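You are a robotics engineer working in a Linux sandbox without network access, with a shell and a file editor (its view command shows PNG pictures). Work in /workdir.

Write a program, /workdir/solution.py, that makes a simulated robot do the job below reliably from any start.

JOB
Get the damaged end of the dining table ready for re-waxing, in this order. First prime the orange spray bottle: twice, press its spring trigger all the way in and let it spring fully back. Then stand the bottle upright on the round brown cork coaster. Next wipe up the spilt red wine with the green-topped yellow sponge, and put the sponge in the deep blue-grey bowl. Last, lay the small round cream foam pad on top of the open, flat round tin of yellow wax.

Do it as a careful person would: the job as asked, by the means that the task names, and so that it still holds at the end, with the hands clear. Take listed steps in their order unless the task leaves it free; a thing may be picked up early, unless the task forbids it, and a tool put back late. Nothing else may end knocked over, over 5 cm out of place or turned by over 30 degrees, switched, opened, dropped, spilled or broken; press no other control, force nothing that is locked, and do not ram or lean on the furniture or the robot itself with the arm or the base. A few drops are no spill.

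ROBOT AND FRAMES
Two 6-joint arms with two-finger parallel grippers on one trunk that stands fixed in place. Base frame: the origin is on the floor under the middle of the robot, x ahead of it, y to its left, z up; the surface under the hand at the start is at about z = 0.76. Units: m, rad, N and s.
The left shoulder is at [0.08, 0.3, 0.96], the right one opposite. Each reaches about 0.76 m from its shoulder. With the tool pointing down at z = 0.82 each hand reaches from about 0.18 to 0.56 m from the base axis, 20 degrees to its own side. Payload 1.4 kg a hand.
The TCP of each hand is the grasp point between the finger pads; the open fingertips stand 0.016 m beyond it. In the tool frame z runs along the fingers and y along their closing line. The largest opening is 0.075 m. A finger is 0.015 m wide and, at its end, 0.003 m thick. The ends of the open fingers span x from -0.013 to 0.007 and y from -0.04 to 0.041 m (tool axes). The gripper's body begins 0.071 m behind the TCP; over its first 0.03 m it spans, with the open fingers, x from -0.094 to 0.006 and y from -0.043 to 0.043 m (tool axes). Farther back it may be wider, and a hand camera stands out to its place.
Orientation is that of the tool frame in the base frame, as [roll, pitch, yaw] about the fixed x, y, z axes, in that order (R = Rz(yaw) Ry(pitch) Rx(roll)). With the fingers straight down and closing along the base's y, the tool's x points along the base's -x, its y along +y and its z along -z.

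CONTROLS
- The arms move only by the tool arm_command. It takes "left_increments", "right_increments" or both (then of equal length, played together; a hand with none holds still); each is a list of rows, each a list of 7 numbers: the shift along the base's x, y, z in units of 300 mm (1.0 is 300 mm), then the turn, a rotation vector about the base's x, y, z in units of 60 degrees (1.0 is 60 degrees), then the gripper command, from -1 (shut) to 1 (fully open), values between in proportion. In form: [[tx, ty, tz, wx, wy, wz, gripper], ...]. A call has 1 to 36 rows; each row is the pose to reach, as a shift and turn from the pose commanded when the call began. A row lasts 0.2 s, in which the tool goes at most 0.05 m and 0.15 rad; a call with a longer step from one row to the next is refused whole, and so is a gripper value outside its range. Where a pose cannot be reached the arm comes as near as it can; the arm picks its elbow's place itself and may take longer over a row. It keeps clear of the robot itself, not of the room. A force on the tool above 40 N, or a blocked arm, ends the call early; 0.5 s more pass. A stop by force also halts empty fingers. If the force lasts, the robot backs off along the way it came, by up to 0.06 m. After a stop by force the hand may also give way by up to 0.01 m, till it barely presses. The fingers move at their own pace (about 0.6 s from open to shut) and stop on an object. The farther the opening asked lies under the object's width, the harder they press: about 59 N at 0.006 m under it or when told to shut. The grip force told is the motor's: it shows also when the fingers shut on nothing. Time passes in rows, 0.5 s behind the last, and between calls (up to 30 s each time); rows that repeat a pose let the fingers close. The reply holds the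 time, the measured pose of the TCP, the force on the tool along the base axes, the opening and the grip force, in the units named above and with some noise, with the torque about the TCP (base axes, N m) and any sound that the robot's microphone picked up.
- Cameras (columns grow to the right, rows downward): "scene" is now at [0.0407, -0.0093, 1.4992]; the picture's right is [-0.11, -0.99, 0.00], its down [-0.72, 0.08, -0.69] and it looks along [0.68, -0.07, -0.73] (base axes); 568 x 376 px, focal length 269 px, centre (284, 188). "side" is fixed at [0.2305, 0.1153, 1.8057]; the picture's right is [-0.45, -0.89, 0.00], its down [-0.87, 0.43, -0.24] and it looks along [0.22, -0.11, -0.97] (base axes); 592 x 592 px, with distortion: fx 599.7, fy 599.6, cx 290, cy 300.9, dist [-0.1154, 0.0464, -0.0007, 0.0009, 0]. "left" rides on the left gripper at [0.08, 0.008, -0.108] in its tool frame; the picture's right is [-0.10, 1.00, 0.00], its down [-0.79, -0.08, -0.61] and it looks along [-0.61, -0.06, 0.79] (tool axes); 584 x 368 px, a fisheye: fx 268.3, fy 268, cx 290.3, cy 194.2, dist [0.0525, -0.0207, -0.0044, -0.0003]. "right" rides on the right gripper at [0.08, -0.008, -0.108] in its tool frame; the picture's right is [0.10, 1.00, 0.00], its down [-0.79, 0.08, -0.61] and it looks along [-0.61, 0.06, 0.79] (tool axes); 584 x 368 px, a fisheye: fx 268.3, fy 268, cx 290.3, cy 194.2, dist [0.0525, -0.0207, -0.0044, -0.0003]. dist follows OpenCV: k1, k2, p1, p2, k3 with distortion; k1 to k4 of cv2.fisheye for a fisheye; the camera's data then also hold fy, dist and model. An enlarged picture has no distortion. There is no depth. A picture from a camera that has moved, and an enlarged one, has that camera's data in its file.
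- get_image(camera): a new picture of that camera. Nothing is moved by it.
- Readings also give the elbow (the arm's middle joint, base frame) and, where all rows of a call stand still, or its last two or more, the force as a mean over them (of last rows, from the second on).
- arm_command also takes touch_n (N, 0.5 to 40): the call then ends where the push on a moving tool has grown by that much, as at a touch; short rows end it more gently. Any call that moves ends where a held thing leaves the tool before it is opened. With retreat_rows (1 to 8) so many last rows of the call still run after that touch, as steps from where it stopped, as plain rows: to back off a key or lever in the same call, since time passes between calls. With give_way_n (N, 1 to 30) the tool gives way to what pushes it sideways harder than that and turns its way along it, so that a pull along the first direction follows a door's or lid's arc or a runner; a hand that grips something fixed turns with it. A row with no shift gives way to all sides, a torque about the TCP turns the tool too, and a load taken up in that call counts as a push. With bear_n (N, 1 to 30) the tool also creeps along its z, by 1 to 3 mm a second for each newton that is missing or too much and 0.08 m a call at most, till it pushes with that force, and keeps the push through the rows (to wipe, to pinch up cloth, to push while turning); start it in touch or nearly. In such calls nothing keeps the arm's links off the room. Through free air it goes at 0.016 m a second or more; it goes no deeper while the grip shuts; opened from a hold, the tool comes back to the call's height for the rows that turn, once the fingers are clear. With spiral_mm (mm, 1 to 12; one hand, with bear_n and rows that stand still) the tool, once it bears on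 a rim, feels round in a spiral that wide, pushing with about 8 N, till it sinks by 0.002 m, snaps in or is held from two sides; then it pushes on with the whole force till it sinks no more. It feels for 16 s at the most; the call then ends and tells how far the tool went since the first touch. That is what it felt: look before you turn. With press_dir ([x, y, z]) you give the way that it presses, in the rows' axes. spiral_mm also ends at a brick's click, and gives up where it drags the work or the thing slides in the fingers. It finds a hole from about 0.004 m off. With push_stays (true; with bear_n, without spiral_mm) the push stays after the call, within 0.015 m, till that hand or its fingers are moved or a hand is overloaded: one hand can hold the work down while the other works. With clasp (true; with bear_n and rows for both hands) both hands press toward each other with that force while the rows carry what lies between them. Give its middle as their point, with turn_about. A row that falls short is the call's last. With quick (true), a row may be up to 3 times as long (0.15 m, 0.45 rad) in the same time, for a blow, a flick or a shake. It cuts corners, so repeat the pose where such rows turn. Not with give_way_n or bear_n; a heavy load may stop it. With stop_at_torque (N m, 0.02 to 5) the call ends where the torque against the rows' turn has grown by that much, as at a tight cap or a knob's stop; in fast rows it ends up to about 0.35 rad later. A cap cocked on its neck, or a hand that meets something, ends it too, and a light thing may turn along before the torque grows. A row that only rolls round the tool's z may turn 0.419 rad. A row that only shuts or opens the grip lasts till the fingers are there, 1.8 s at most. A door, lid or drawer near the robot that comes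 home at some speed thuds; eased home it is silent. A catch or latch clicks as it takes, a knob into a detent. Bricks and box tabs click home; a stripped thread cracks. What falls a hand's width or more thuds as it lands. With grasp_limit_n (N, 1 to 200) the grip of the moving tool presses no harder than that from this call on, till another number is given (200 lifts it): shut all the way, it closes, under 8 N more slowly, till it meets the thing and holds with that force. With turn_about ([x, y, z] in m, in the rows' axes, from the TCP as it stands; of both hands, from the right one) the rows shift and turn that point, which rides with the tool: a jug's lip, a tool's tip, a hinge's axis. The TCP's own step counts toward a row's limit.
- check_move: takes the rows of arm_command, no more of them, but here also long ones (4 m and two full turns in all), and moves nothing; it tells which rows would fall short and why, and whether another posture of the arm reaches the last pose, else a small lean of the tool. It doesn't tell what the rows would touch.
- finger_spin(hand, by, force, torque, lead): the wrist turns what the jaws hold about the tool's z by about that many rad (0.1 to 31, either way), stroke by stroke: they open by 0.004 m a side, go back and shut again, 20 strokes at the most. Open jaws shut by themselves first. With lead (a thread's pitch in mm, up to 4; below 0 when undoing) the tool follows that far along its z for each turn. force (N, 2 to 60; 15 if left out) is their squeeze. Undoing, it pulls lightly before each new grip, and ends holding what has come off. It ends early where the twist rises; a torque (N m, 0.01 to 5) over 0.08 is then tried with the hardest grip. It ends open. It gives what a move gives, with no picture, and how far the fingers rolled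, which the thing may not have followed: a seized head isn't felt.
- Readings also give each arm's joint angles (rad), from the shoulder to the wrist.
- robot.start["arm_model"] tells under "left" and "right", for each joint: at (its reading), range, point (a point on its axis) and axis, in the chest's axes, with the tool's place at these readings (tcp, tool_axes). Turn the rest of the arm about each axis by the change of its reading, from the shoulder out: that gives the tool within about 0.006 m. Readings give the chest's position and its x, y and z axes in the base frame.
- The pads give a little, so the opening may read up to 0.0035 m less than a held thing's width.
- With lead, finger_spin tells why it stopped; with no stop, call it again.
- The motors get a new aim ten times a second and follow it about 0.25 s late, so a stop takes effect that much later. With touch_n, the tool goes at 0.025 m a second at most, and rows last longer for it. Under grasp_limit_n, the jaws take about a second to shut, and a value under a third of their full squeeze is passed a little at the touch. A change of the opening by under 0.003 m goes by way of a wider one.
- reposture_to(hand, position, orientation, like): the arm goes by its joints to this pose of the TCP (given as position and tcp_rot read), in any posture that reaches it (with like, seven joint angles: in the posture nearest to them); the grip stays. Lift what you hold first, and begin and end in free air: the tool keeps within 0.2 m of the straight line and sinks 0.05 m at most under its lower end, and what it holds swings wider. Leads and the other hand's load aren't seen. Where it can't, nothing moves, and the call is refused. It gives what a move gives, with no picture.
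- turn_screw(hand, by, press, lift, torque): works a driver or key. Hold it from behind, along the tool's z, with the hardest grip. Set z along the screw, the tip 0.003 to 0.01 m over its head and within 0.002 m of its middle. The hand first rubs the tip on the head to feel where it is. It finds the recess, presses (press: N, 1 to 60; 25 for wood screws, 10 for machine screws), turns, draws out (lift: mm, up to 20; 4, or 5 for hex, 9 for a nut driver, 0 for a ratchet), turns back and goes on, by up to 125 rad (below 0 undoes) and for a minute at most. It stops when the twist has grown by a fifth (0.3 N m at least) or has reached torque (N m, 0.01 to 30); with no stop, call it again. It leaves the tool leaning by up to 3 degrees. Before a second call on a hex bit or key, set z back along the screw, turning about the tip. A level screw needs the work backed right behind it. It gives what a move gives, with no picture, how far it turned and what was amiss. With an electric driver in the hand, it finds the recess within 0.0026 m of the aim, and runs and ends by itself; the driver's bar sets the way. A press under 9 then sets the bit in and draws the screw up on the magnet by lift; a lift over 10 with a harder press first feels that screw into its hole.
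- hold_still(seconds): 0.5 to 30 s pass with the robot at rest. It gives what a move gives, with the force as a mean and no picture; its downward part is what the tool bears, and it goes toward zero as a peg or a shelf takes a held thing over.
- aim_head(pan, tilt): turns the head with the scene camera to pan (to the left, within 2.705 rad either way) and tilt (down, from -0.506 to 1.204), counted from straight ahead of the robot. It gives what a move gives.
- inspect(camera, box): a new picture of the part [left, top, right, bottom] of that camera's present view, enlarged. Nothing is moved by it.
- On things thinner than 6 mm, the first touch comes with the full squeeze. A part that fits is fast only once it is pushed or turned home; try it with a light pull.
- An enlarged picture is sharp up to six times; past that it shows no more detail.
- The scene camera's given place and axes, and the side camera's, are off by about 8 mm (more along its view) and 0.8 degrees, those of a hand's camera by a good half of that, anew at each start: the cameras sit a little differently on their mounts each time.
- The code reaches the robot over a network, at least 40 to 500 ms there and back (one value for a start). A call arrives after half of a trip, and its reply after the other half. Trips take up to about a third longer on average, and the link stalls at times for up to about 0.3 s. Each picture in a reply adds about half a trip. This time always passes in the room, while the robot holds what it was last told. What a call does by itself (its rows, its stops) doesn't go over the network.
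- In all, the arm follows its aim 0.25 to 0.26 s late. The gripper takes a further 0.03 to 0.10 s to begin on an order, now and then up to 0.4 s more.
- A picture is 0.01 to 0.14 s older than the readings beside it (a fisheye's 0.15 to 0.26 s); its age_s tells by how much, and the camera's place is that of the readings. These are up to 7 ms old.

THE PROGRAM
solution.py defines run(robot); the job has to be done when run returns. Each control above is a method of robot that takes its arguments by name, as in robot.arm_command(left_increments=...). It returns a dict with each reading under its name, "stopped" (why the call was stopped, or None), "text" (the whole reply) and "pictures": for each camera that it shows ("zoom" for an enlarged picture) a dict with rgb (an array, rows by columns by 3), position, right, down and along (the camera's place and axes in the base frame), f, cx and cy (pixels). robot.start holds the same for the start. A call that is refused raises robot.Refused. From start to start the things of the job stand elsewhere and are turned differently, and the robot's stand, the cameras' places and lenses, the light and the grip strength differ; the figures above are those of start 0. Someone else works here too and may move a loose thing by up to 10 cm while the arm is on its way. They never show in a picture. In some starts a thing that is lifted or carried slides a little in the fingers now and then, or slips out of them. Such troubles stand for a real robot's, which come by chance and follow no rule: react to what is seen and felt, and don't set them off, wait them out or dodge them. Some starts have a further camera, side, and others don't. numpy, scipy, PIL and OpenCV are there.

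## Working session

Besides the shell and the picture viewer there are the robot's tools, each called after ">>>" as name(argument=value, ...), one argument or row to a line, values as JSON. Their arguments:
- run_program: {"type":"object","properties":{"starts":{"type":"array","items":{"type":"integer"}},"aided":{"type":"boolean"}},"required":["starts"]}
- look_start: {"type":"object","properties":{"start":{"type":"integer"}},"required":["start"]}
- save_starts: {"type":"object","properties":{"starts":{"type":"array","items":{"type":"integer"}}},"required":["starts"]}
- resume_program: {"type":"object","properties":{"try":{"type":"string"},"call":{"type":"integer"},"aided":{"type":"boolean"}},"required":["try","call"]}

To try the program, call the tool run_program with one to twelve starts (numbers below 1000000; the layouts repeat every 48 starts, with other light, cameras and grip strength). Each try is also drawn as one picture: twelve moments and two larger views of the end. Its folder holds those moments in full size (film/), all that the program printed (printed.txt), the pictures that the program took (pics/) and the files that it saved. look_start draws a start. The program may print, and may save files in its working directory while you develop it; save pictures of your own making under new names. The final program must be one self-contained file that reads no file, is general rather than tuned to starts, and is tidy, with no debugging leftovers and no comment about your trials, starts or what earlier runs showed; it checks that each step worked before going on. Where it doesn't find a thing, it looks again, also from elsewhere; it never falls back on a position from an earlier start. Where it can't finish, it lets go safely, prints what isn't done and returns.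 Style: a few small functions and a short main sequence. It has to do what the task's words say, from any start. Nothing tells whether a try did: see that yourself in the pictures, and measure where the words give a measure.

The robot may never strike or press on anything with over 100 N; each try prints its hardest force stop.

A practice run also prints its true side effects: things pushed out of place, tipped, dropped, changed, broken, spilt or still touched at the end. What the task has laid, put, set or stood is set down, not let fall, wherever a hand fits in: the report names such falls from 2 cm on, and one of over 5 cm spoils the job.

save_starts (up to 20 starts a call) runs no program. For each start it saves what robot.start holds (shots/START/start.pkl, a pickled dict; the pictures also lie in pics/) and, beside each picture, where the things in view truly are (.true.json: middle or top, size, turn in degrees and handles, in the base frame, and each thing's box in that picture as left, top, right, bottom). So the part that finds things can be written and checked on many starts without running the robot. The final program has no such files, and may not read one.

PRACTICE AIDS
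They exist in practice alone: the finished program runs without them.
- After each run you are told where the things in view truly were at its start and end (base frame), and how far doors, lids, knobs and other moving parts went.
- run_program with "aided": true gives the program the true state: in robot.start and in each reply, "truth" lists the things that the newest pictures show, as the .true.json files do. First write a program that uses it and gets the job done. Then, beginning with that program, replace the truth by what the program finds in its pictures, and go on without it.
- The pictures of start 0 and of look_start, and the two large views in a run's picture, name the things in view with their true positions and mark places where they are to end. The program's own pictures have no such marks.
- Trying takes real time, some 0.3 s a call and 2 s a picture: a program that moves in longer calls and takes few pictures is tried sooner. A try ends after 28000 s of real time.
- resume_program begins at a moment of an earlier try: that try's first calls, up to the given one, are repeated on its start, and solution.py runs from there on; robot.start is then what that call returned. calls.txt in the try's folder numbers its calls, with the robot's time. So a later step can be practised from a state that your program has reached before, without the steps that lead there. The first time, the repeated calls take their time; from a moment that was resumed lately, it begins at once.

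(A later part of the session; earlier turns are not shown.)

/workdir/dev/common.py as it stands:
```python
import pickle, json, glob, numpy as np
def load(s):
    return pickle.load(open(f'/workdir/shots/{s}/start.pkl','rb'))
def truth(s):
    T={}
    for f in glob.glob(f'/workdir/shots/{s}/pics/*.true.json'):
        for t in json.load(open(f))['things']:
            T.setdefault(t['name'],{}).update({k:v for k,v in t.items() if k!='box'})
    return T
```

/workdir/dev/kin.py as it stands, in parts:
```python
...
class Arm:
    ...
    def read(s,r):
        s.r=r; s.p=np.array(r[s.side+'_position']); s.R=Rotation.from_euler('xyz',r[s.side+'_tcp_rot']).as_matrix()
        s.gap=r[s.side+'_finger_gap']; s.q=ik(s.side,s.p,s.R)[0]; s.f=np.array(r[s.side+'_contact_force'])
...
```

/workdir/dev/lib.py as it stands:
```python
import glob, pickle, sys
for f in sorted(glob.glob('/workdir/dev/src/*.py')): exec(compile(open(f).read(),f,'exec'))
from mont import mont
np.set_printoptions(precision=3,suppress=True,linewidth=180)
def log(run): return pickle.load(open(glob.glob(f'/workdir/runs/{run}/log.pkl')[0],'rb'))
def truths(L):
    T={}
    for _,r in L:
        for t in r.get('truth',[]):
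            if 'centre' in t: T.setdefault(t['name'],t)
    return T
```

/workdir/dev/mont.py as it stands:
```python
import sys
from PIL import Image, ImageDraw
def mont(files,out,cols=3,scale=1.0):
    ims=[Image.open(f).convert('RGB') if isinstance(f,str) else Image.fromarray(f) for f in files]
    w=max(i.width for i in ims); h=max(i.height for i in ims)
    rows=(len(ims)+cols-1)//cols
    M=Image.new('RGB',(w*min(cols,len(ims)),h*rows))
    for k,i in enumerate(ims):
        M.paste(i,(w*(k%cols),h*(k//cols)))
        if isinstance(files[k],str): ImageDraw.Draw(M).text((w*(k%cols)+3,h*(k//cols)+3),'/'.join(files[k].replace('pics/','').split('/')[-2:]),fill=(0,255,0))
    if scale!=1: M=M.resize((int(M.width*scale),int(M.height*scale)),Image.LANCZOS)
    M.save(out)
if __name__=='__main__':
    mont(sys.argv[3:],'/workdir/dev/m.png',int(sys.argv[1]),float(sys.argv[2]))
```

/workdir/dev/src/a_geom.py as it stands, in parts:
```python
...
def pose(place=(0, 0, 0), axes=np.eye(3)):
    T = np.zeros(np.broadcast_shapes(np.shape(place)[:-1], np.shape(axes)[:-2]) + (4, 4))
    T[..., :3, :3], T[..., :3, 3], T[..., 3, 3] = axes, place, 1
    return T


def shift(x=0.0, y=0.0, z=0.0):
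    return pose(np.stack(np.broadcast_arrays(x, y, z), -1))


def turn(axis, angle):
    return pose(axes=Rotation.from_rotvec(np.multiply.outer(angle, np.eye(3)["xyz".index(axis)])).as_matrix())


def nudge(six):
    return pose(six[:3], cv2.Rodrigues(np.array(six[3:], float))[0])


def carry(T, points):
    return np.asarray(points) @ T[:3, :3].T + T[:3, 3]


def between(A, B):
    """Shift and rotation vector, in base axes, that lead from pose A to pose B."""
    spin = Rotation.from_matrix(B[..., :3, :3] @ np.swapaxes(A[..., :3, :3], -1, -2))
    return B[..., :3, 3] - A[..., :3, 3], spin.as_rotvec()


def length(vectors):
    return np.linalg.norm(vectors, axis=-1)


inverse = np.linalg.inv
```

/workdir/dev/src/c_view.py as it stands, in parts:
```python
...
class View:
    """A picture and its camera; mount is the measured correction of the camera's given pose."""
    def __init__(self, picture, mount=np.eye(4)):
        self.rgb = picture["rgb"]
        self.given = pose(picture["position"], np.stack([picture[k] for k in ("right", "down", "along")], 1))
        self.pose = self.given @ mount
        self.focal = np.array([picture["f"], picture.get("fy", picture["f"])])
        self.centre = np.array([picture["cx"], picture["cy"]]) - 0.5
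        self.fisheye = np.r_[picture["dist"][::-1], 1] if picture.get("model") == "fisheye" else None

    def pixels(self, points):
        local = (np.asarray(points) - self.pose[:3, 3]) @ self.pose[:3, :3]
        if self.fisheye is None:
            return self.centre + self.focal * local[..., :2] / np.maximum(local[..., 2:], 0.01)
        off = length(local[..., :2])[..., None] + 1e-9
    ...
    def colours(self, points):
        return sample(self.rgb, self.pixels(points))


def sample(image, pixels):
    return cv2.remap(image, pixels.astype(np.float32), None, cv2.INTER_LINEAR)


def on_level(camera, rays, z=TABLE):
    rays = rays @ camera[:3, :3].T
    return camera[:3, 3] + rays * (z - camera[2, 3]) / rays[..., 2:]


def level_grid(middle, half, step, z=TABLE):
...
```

View /workdir/dev/m.png

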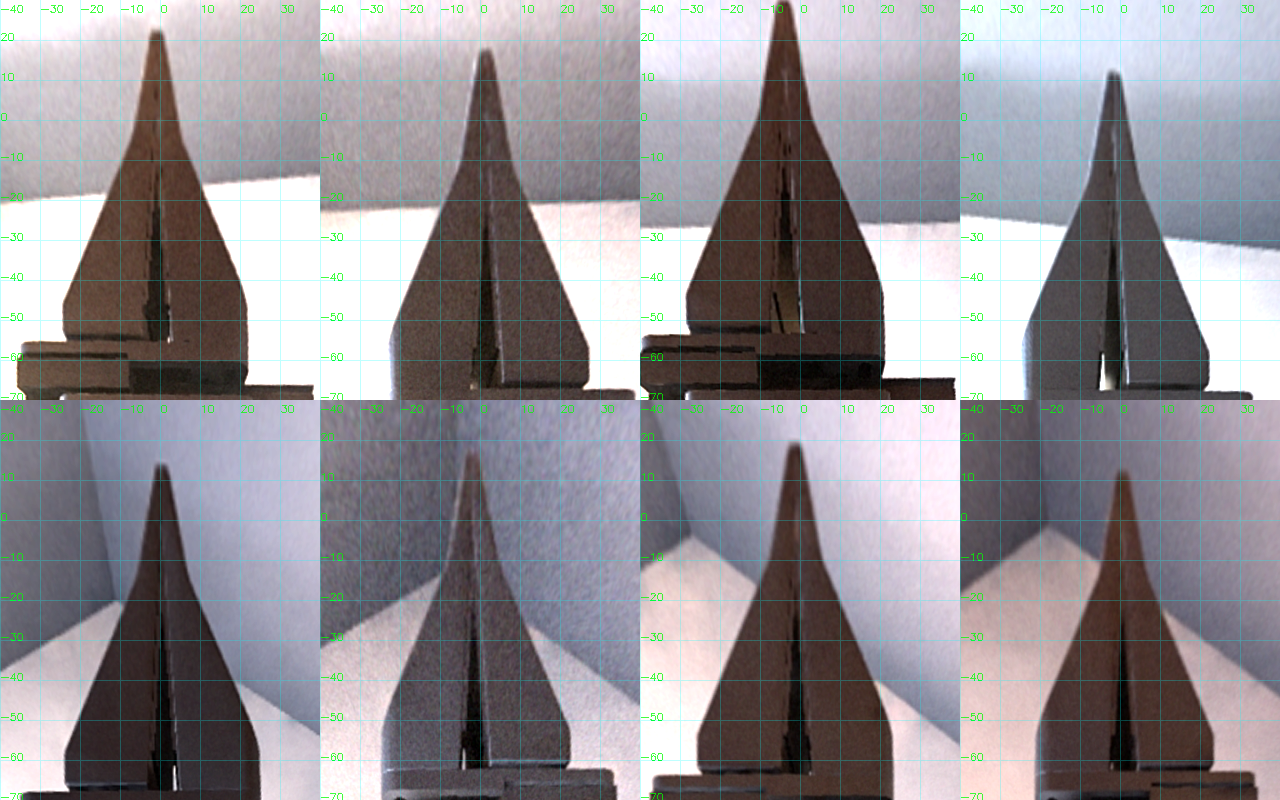

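```bash
cd /workdir/dev; cat > t.py <<'E'
from lib import *
from common import load
import json
S={}; crops={}
for s in range(48):
    d=load(s)
    for cam in ('scene','left','right'):
        rgb=d['pictures'][cam]['rgb']; hsv=cv2.cvtColor(cv2.GaussianBlur(rgb,(0,0),1),cv2.COLOR_RGB2HSV)
        for t in json.load(open(f'../shots/{s}/pics/000_{cam}.true.json'))['things']:
            if 'box' in t and t['name'] in ('coaster','sponge','slop bowl','round foam wax pad','furniture wax tin','small spray bottle'):
                l,u,r,b=t['box']; x,y=(l+r)//2,(u+b)//2
                if t['name']=='small spray bottle' and cam=='scene': x,y=int(l+0.7*(r-l)),int(u+0.65*(b-u))
                S.setdefault((t['name'],cam=='scene'),[]).append(hsv[y,x])
                h=max(r-l,b-u)*3//4+3; x,y=(l+r)//2,(u+b)//2
                crops.setdefault((t['name'],cam=='scene'),[]).append(cv2.resize(cv2.getRectSubPix(rgb,(2*h,2*h),(x,y)),(60,60)))
rows=[]
for k in sorted(S):
    a=np.array(S[k]); print(k,len(a),*[np.percentile(a[:,i],[3,15,50,85,97]).round() for i in range(3)])
    c=crops[k]; c=[c[i] for i in np.linspace(0,len(c)-1,26).astype(int)]; rows.append(np.hstack(c))
mont([np.vstack(rows)],'m.png')
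E
python3 t.py
```

```text
Traceback (most recent call last):
  File "/workdir/dev/t.py", line 13, in <module>
    S.setdefault((t['name'],cam=='scene'),[]).append(hsv[y,x])
                                                     ~~~^^^^^
IndexError: index 589 is out of bounds for axis 1 with size 584
```

View /workdir/dev/m.png

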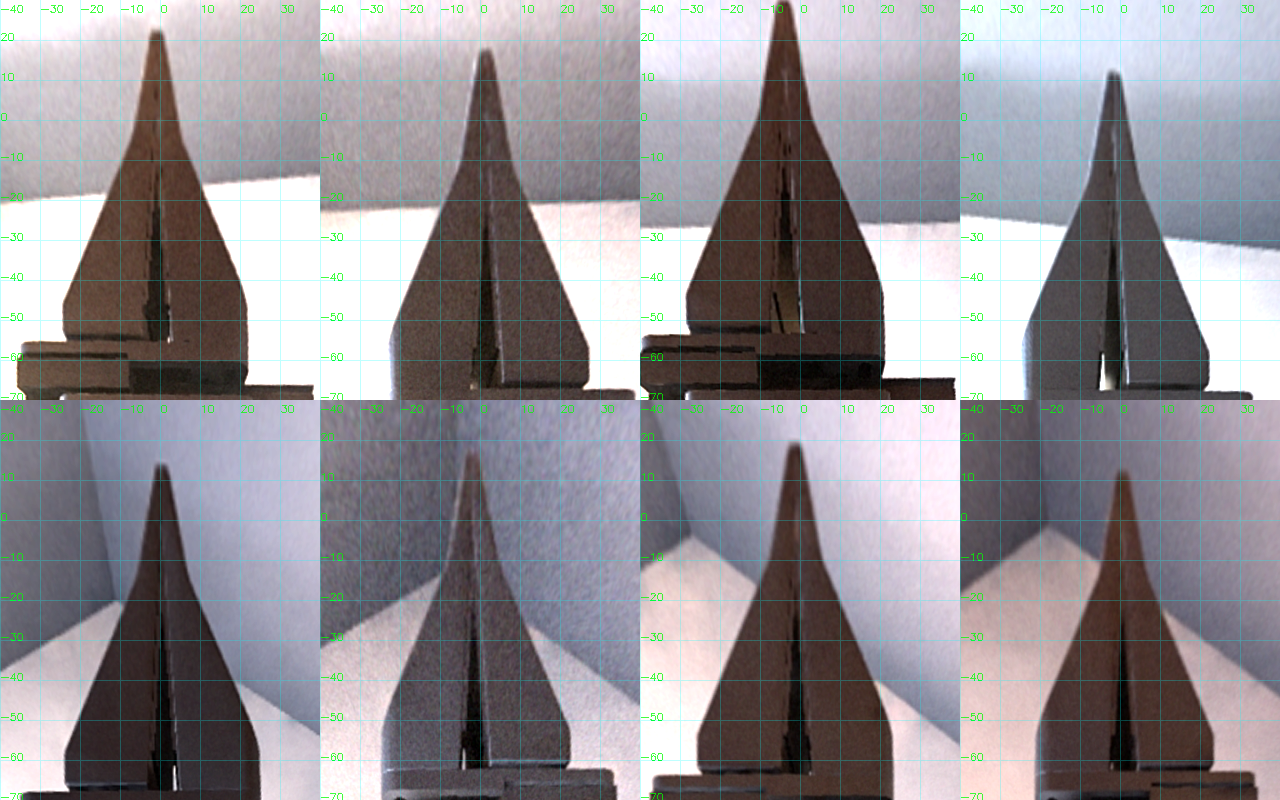

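```bash
cd /workdir/dev; sed -i "s/^                S.setdefault/                if l<0 or u<0 or r>=rgb.shape[1] or b>=rgb.shape[0]: continue\n                S.setdefault/" t.py; python3 t.py
```

```text
('coaster', False) 78 [13. 14. 17. 22. 30.] [ 41.  78. 114. 137. 151.] [127. 202. 250. 254. 254.]
('coaster', True) 47 [10. 13. 15. 18. 24.] [ 22.  84. 125. 145. 194.] [ 94. 164. 236. 250. 253.]
('furniture wax tin', False) 77 [ 9. 20. 24. 28. 30.] [ 34.  78. 113. 139. 159.] [ 58. 199. 246. 255. 255.]
('furniture wax tin', True) 48 [18. 20. 22. 27. 30.] [ 84. 105. 137. 156. 174.] [202. 233. 250. 255. 255.]
('round foam wax pad', False) 62 [ 0. 14. 18. 24. 63.] [ 2. 15. 42. 61. 90.] [ 77. 173. 246. 254. 255.]
('round foam wax pad', True) 47 [13. 16. 21. 32. 58.] [ 1. 18. 35. 58. 74.] [211. 236. 249. 255. 255.]
('slop bowl', False) 38 [  0.   8. 110. 140. 167.] [ 8. 12. 30. 45. 56.] [ 27.  72. 166. 191. 234.]
('slop bowl', True) 48 [  5.   9.  12.  30. 150.] [ 5. 15. 32. 46. 58.] [ 84. 103. 132. 153. 192.]
('small spray bottle', False) 1 [11. 11. 11. 11. 11.] [222. 222. 222. 222. 222.] [116. 116. 116. 116. 116.]
('small spray bottle', True) 48 [10. 11. 12. 13. 13.] [159. 189. 213. 223. 234.] [ 96. 128. 182. 218. 234.]
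('sponge', False) 68 [28. 39. 48. 54. 59.] [ 48.  64.  78.  95. 158.] [ 61.  98. 125. 162. 198.]
('sponge', True) 48 [49. 52. 56. 60. 64.] [ 88.  93.  98. 103. 108.] [ 77.  87. 102. 120. 141.]
```

View /workdir/dev/m.png

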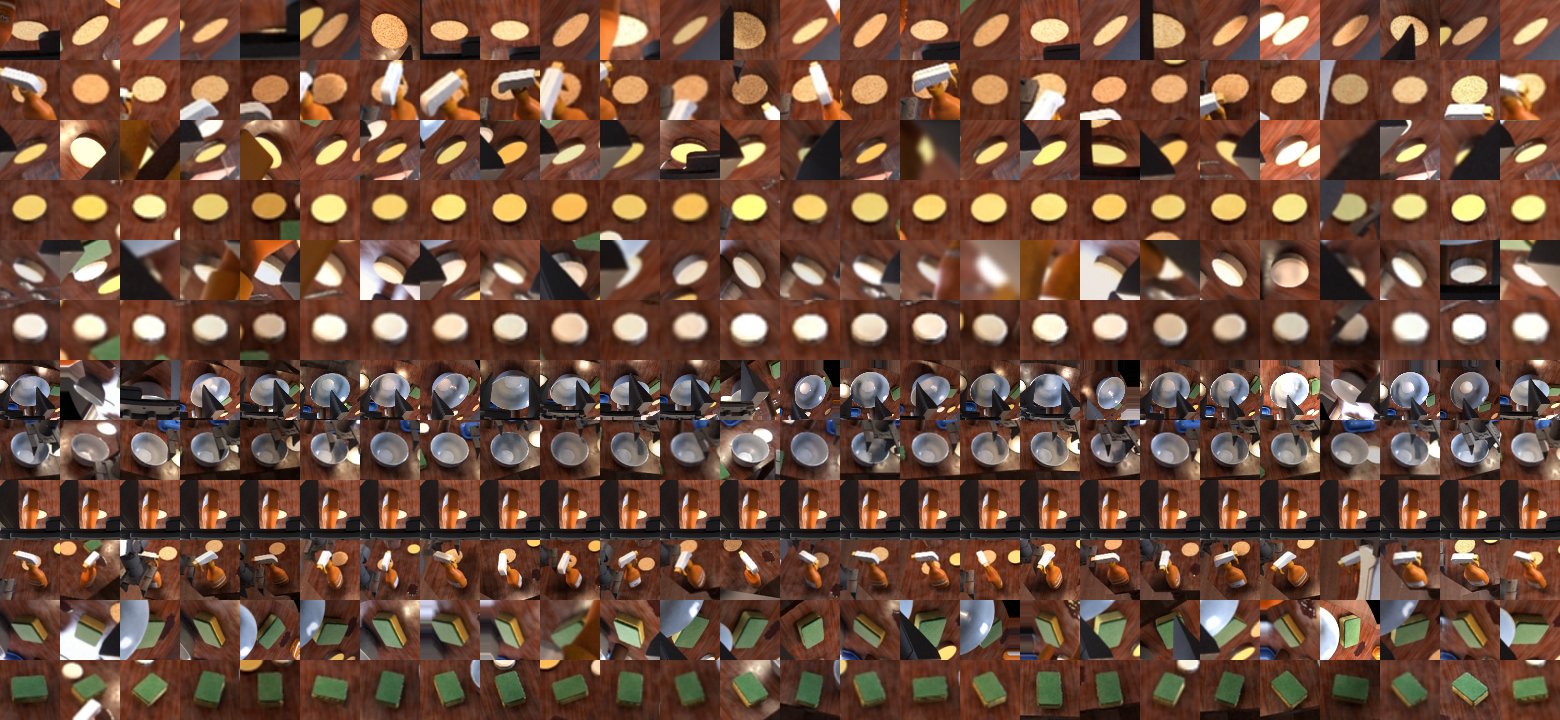

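```bash
cd /workdir/dev; cat > src/b0_shapes.py <<'E'
# ---------------------------------------------------------------- the things: coloured convex parts, origin at the foot

def rings(*levels):
    """Points on level rings (z, radius) or ovals (z, half length, half width)."""
    a = np.arange(36) * np.pi / 18
    return np.vstack([np.c_[radii[0] * np.cos(a), radii[-1] * np.sin(a), 0 * a + z] for z, *radii in levels]) / 1000


def slab(half_width, *profile):
    return np.array([(x, y, z) for x, z in profile for y in (-half_width, half_width)]) / 1000


def fingers(gap):
    """The faces that the fingers turn to the hand's camera."""
    faces = ([(0, 16), (1.3, 16), (2, 14.5), (6.2, -12), (0, -14)], [(0, -10), (6.2, -12), (23.5, -54), (23.5, -64), (2, -64)])
    return [("black", np.array([(6.5, side * (500 * gap + y), z) for y, z in face]) / 1000) for face in faces for side in (1, -1)]


CORNERS = np.array([(x, y, 0) for x in (-1, 1) for y in (-1, 1)])
PIVOT = shift(0.035, 0, 0.203)
TRIGGER = [("orange", slab(6, (31, 201), (39, 201), (46, 178), (38.5, 176))),
           ("orange", slab(6, (38.5, 179), (46, 179), (44.5, 158), (39, 158)))]
SHAPES = {
    "bottle": [("orange", rings((0, 38, 23), (4, 41, 26), (78, 41, 26), (92, 36.5, 24), (136, 14, 14))),
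               ("orange", rings((130, 13.3), (165, 13.3))), ("orange", rings((162, 16), (180, 16))),
               ("orange", slab(8, (42, 207), (57, 207), (57, 222), (42, 222))),
               ("white", slab(12, (43, 205), (43, 225), (-24, 220), (-32, 215), (-38, 196), (-17, 191), (12, 194))),
               ("white", slab(12, (-38, 197), (-40, 183), (-33, 180), (-15, 193)))] + TRIGGER,
    "sponge": [("green", np.vstack([rings((25, 7), (31, 7)) + c * (0.038, 0.023, 0) for c in CORNERS]))],
    "tin": [("wax", rings((21, 43)))],
    "coaster": [("cork", rings((6, 49.5)))],
    "pad": [("white", rings((0, 31), (2, 32.5), (22, 32.5), (24, 31)))],
    "bowl": [("grey", rings((0, 36), (25, 58), (55, 73), (85, 79)))],
}
COLOURS = {"orange": ((7, 165, 30), (24, 255, 255)), "green": ((30, 35, 25), (90, 255, 255)),
           "wax": ((16, 45, 140), (36, 215, 255)), "cork": ((10, 45, 110), (32, 185, 255)),
           "white": ((0, 0, 90), (180, 105, 255)), "grey": ((0, 0, 45), (180, 90, 245)),
           "black": ((0, 0, 0), (180, 255, 60))}


E
cat > src/e_fit.py <<'E'
# ---------------------------------------------------------------- fitting a shape's outline to a picture

def outline(view, parts, place, count=260):
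    """Points on the shape's silhouette (in its own frame), their outward normals in the picture, and their colours."""
    eye = carry(inverse(place), view.pose[:3, 3])
    sight = np.vstack([points for _, points in parts]).mean(0) - eye
    axes = Rotation.align_vectors([sight], [[0, 0, 1]])[0].as_matrix()
    flatten = lambda points: np.float32(1000 * (points - eye) @ axes[:, :2] / ((points - eye) @ axes[:, 2:]))
    loops = [points[cv2.convexHull(flatten(points), returnPoints=False)[:, 0]] for _, points in parts]
    hulls = [flatten(loop) for loop in loops]
    spacing = cv2.arcLength(cv2.convexHull(np.vstack(hulls)), True) / count
    found = []
    for (colour, _), loop, hull in zip(parts, loops, hulls):
        loop = np.vstack([loop, loop[:1]])
        way = np.r_[0, np.cumsum(length(np.diff(flatten(loop), axis=0)))]
        marks = np.arange(spacing / 2, way[-1] - spacing / 4, spacing)
        here, ahead = (np.stack([np.interp(m, way, c) for c in loop.T], 1) for m in (marks, marks + spacing / 4))
        found += [(p, a, colour) for p, a, spot in zip(here, ahead, flatten(here).tolist())
                  if all(cv2.pointPolygonTest(other, spot, False) < 0 for other in hulls if other is not hull)]
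    points, ahead, colours = map(np.array, zip(*found))
    along = view.pixels(carry(place, ahead)) - view.pixels(carry(place, points))
    return points, along[:, ::-1] * (1, -1) / (length(along)[:, None] + 1e-9), colours


def edginess(view, spots, normals, colours, width):
    """How much each spot (outline point by trial) looks like the border of something of that colour."""
    normals = normals[:, None]
    step = length(sample(view.lab, spots - width * normals) - sample(view.lab, spots + width * normals))
    inside, outside = np.zeros((2,) + step.shape)
    for colour in set(colours):
        own, mask = colours == colour, view.mask(colour)
        inside[own], outside[own] = (sample(mask, (spots + side * (width + 1.5) * normals)[own]) for side in (-1, 1))
    return np.sqrt(step) * (0.25 + inside) * (1.6 - outside) / 2 * sample(view.open, spots)


def slide(view, parts, place, reach):
    """Best shift of the outline over the picture, within reach (m); returns its score and the shift in pixels."""
    points, normals, colours = outline(view, parts, place, 130)
    spots = view.pixels(carry(place, points))
    reach = reach * view.focal[0] / length(carry(place, points).mean(0) - view.pose[:3, 3])
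    steps = np.arange(-reach, reach, max(1, reach / 20))
    shifts = np.array(list(itertools.product(steps, steps)))
    trials = spots[:, None] + shifts
    score = np.minimum(edginess(view, trials, normals, colours, max(1.5, np.ptp(spots, axis=0).max() / 45)), 5).sum(0)
    score *= (1 - 0.15 * (length(shifts) / reach) ** 2) / (sample(view.open, trials).sum(0) + 0.15 * len(spots))
    return score.max(), points, spots + shifts[score.argmax()]


def fit(view, parts, guess, spread, reach, turns=(0,)):
    """Pose of the shape, near the guess by spread (xyz, then angles), the share of its outline that matches, and that is seen."""
    tried = [(*slide(view, parts, guess @ turn("z", a), reach), guess @ turn("z", a)) for a in turns]
    _, points, spots, guess = max(tried, key=lambda trial: trial[0])
    middle = pose(carry(guess, points).mean(0))
    placed = lambda x: middle @ nudge(x * spread) @ inverse(middle) @ guess
    seen_at = lambda x: view.pixels(carry(placed(x), points))
    x = least_squares(lambda x: np.r_[(seen_at(x) - spots).ravel() / 20, x], np.zeros(6)).x
    grain = max(1, np.ptp(spots, axis=0).max() / 130)
    for span in np.array([8, 6, 4, 3, 3]) * grain:
        points, normals, colours = outline(view, parts, placed(x))
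        offsets = np.linspace(-span, span, 31)
        trials = seen_at(x)[:, None] + offsets[:, None] * normals[:, None]
        edges = edginess(view, trials, normals, colours, 1.0) * (1 - 0.25 * (offsets / span) ** 2)
        spots = trials[np.arange(len(points)), edges.argmax(1)]
        seen = sample(view.open, trials).min(1) > 0.5
        weights = np.clip(edges.max(1) / 3, 0, 1) * seen
        gaps = lambda x: ((seen_at(x) - spots) * normals).sum(1) / grain
        weights = weights / np.hypot(1, 3 * gaps(x) * grain / span)
        x = least_squares(lambda x: np.r_[gaps(x) * weights / 3, x], x).x
    matched = seen & (abs(gaps(x)) < 1.5) & (edges.max(1) > 1.3)
    return placed(x), matched.sum() / (seen.sum() + 5), seen.mean()


E
python3 - <<'E'
s=open('/workdir/dev/src/c_view.py').read()
s=s.replace('''else None

    def pixels''','''else None
        self.smooth = cv2.GaussianBlur(self.rgb, (0, 0), 0.8)
        self.lab = cv2.cvtColor(np.float32(self.smooth / 255), cv2.COLOR_RGB2Lab)
        self.open = np.pad(np.ones(np.subtract(self.rgb.shape[:2], 8), np.float32), 4)

    def pixels''')
s=s.replace('''self.pixels(points))

''','''self.pixels(points))

    def mask(self, colour):
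        return np.float32(cv2.inRange(cv2.cvtColor(self.smooth, cv2.COLOR_RGB2HSV), *COLOURS[colour]) / 255)

    def hide(self, points, margin=2):
        """Mark what lies behind a convex body as unseen."""
        hull = cv2.convexHull(np.int32(np.clip(self.pixels(points), -2e4, 2e4)))
        cv2.fillConvexPoly(self.open, hull, 0)
        cv2.polylines(self.open, [hull], True, 0, 2 * margin)

''',1)
open('/workdir/dev/src/c_view.py','w').write(s)
E
cat >> lib.py <<'E'
def draw(view,parts,T,im=None,col=(0,255,0),k=1):
    im=cv2.resize(view.rgb,None,fx=k,fy=k,interpolation=cv2.INTER_CUBIC) if im is None else im
    p,n,c=outline(view,parts,T); s=(view.pixels(carry(T,p))+0.5)*k-0.5
    for a in np.round(s).astype(int):
        if 0<=a[1]<im.shape[0] and 0<=a[0]<im.shape[1]: im[a[1],a[0]]=col
    return im
def tool_of(st,side): return pose(st[side+'_position'],Rotation.from_euler('xyz',st[side+'_tcp_rot']).as_matrix())
def show(A,B):
    m,s=between(A,B); return '%s mm %s deg'%(np.round(m*1000,1),np.round(np.degrees(s),1))
E
cat > t.py <<'E'
from lib import *
import time
ims=[]
for s in (2,7,34,40):
    L=log(f'006_start{s}')
    for i,(t,r) in enumerate(L):
        if t[:4] in('shut','open','half'):
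            side=t[4:]; st=L[i-1][1]; T=tool_of(st,side); v=View(r['pictures'][side]); parts=fingers(st[side+'_finger_gap'])
            v.hide(carry(T,CORNERS[:,[2,0,1]]*(0,0.08,0.005)+(0.0065,0,-0.066)))
            t0=time.time(); F,sc,seen=fit(v,parts,T,[0.006]*3+[0.012]*3,0.02)
            print(s,t,show(np.eye(4),inverse(T)@F),round(sc,2),round(seen,2),round(time.time()-t0,2))
            if t[:4]=='open': ims.append(draw(v,parts,F)[120:,90:500])
mont(ims,'m.png',4,1)
E
python3 t.py
```

```text
2 openleft [ 1.3 -1.   4.3] mm [-0.1 -0.1  0.1] deg 0.86 0.78 0.06
2 shutleft [-1.1 -0.8  8.8] mm [-0.3 -0.3 -0. ] deg 0.58 0.76 0.08
2 halfleft [ 2.4 -0.8  3.6] mm [-0.1 -0.1  0.1] deg 0.87 0.75 0.07
2 openright [ 6.5  0.7 -6.2] mm [ 0.  -0.1 -0.1] deg 0.85 0.68 0.06
2 shutright [-0.1  1.7  1.4] mm [-0.1 -0.3  0. ] deg 0.55 0.68 0.08
2 halfright [ 6.8  0.7 -7.7] mm [ 0.  -0.2 -0.1] deg 0.75 0.77 0.07
7 openleft [ 5.4 -3.2  4.4] mm [ 0.  -0.1  0. ] deg 0.76 0.81 0.05
7 shutleft [ 3.5 -3.2  7.9] mm [ 0.2 -0.2 -0.1] deg 0.59 0.78 0.08
7 halfleft [ 5.8 -2.8  5.6] mm [ 0. -0.  0.] deg 0.83 0.8 0.06
7 openright [ 2.2 -1.8 -4.9] mm [-0.1 -0.2  0. ] deg 0.82 0.66 0.06
7 shutright [-2.  -1.2 -0.3] mm [-0.3 -0.4  0.1] deg 0.45 0.78 0.08
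7 halfright [ 3.2 -1.8 -6.8] mm [-0.2 -0.2  0. ] deg 0.68 0.84 0.07
34 openleft [ 1.7  1.1 -0.5] mm [ 0.1 -0.  -0. ] deg 0.36 0.71 0.06
34 shutleft [-1.7  0.6  0.8] mm [ 0.3 -0.3 -0. ] deg 0.55 0.64 0.08
34 halfleft [1.4 1.  0.2] mm [ 0.1 -0.  -0. ] deg 0.37 0.7 0.06
34 openright [ 1.8 -2.  -0.3] mm [ 0.1 -0.1 -0.1] deg 0.78 0.71 0.05
34 shutright [ 0.7 -1.6  0.7] mm [ 0.2 -0.2 -0. ] deg 0.47 0.66 0.07
34 halfright [ 3.  -2.1 -2.1] mm [ 0.2 -0.1 -0.2] deg 0.7 0.68 0.06
40 openleft [ 3.7 -0.6 -1.4] mm [ 0.  -0.   0.2] deg 0.62 0.72 0.05
40 shutleft [ 0.9 -0.9  1.5] mm [ 0.  -0.1 -0. ] deg 0.57 0.67 0.08
40 halfleft [ 4.4 -0.3 -2.6] mm [ 0.1 -0.1  0.3] deg 0.74 0.69 0.06
40 openright [-1.1  0.5 -0.9] mm [ 0.1 -0.1 -0.1] deg 0.5 0.67 0.05
40 shutright [-2.   1.1  0.5] mm [ 0.1 -0.   0. ] deg 0.32 0.77 0.07
40 halfright [-0.4  0.7 -2. ] mm [ 0.1 -0.1 -0.2] deg 0.67 0.67 0.05
```

```bash
cd /workdir/dev; cat > t.py <<'E'
from lib import *
ims=[]
for s,sd in ((2,'right'),(7,'left')):
    L=log(f'006_start{s}')
    for i,(t,r) in enumerate(L):
        if t[:4] in('shut','open','half') and t[4:]==sd:
            side=t[4:]; st=L[i-1][1]; T=tool_of(st,side); v=View(r['pictures'][side]); parts=fingers(st[side+'_finger_gap'])
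            v.hide(carry(T,CORNERS[:,[2,0,1]]*(0,0.08,0.005)+(0.0065,0,-0.066)))
            if t[:4]=='open': F,sc,seen=fit(v,parts,T,[0.006]*3+[0.012]*3,0.02); rel=inverse(v.pose)@F
            v.rgb=np.uint8(255*(v.rgb/255)**0.5)
            ims.append(draw(v,parts,v.pose@rel,k=2)[260:640,200:1000])
mont([ims[i] for i in (0,3,1,4,2,5)],'m.png',2,1)
E
python3 t.py
```

```text
(no output)
```

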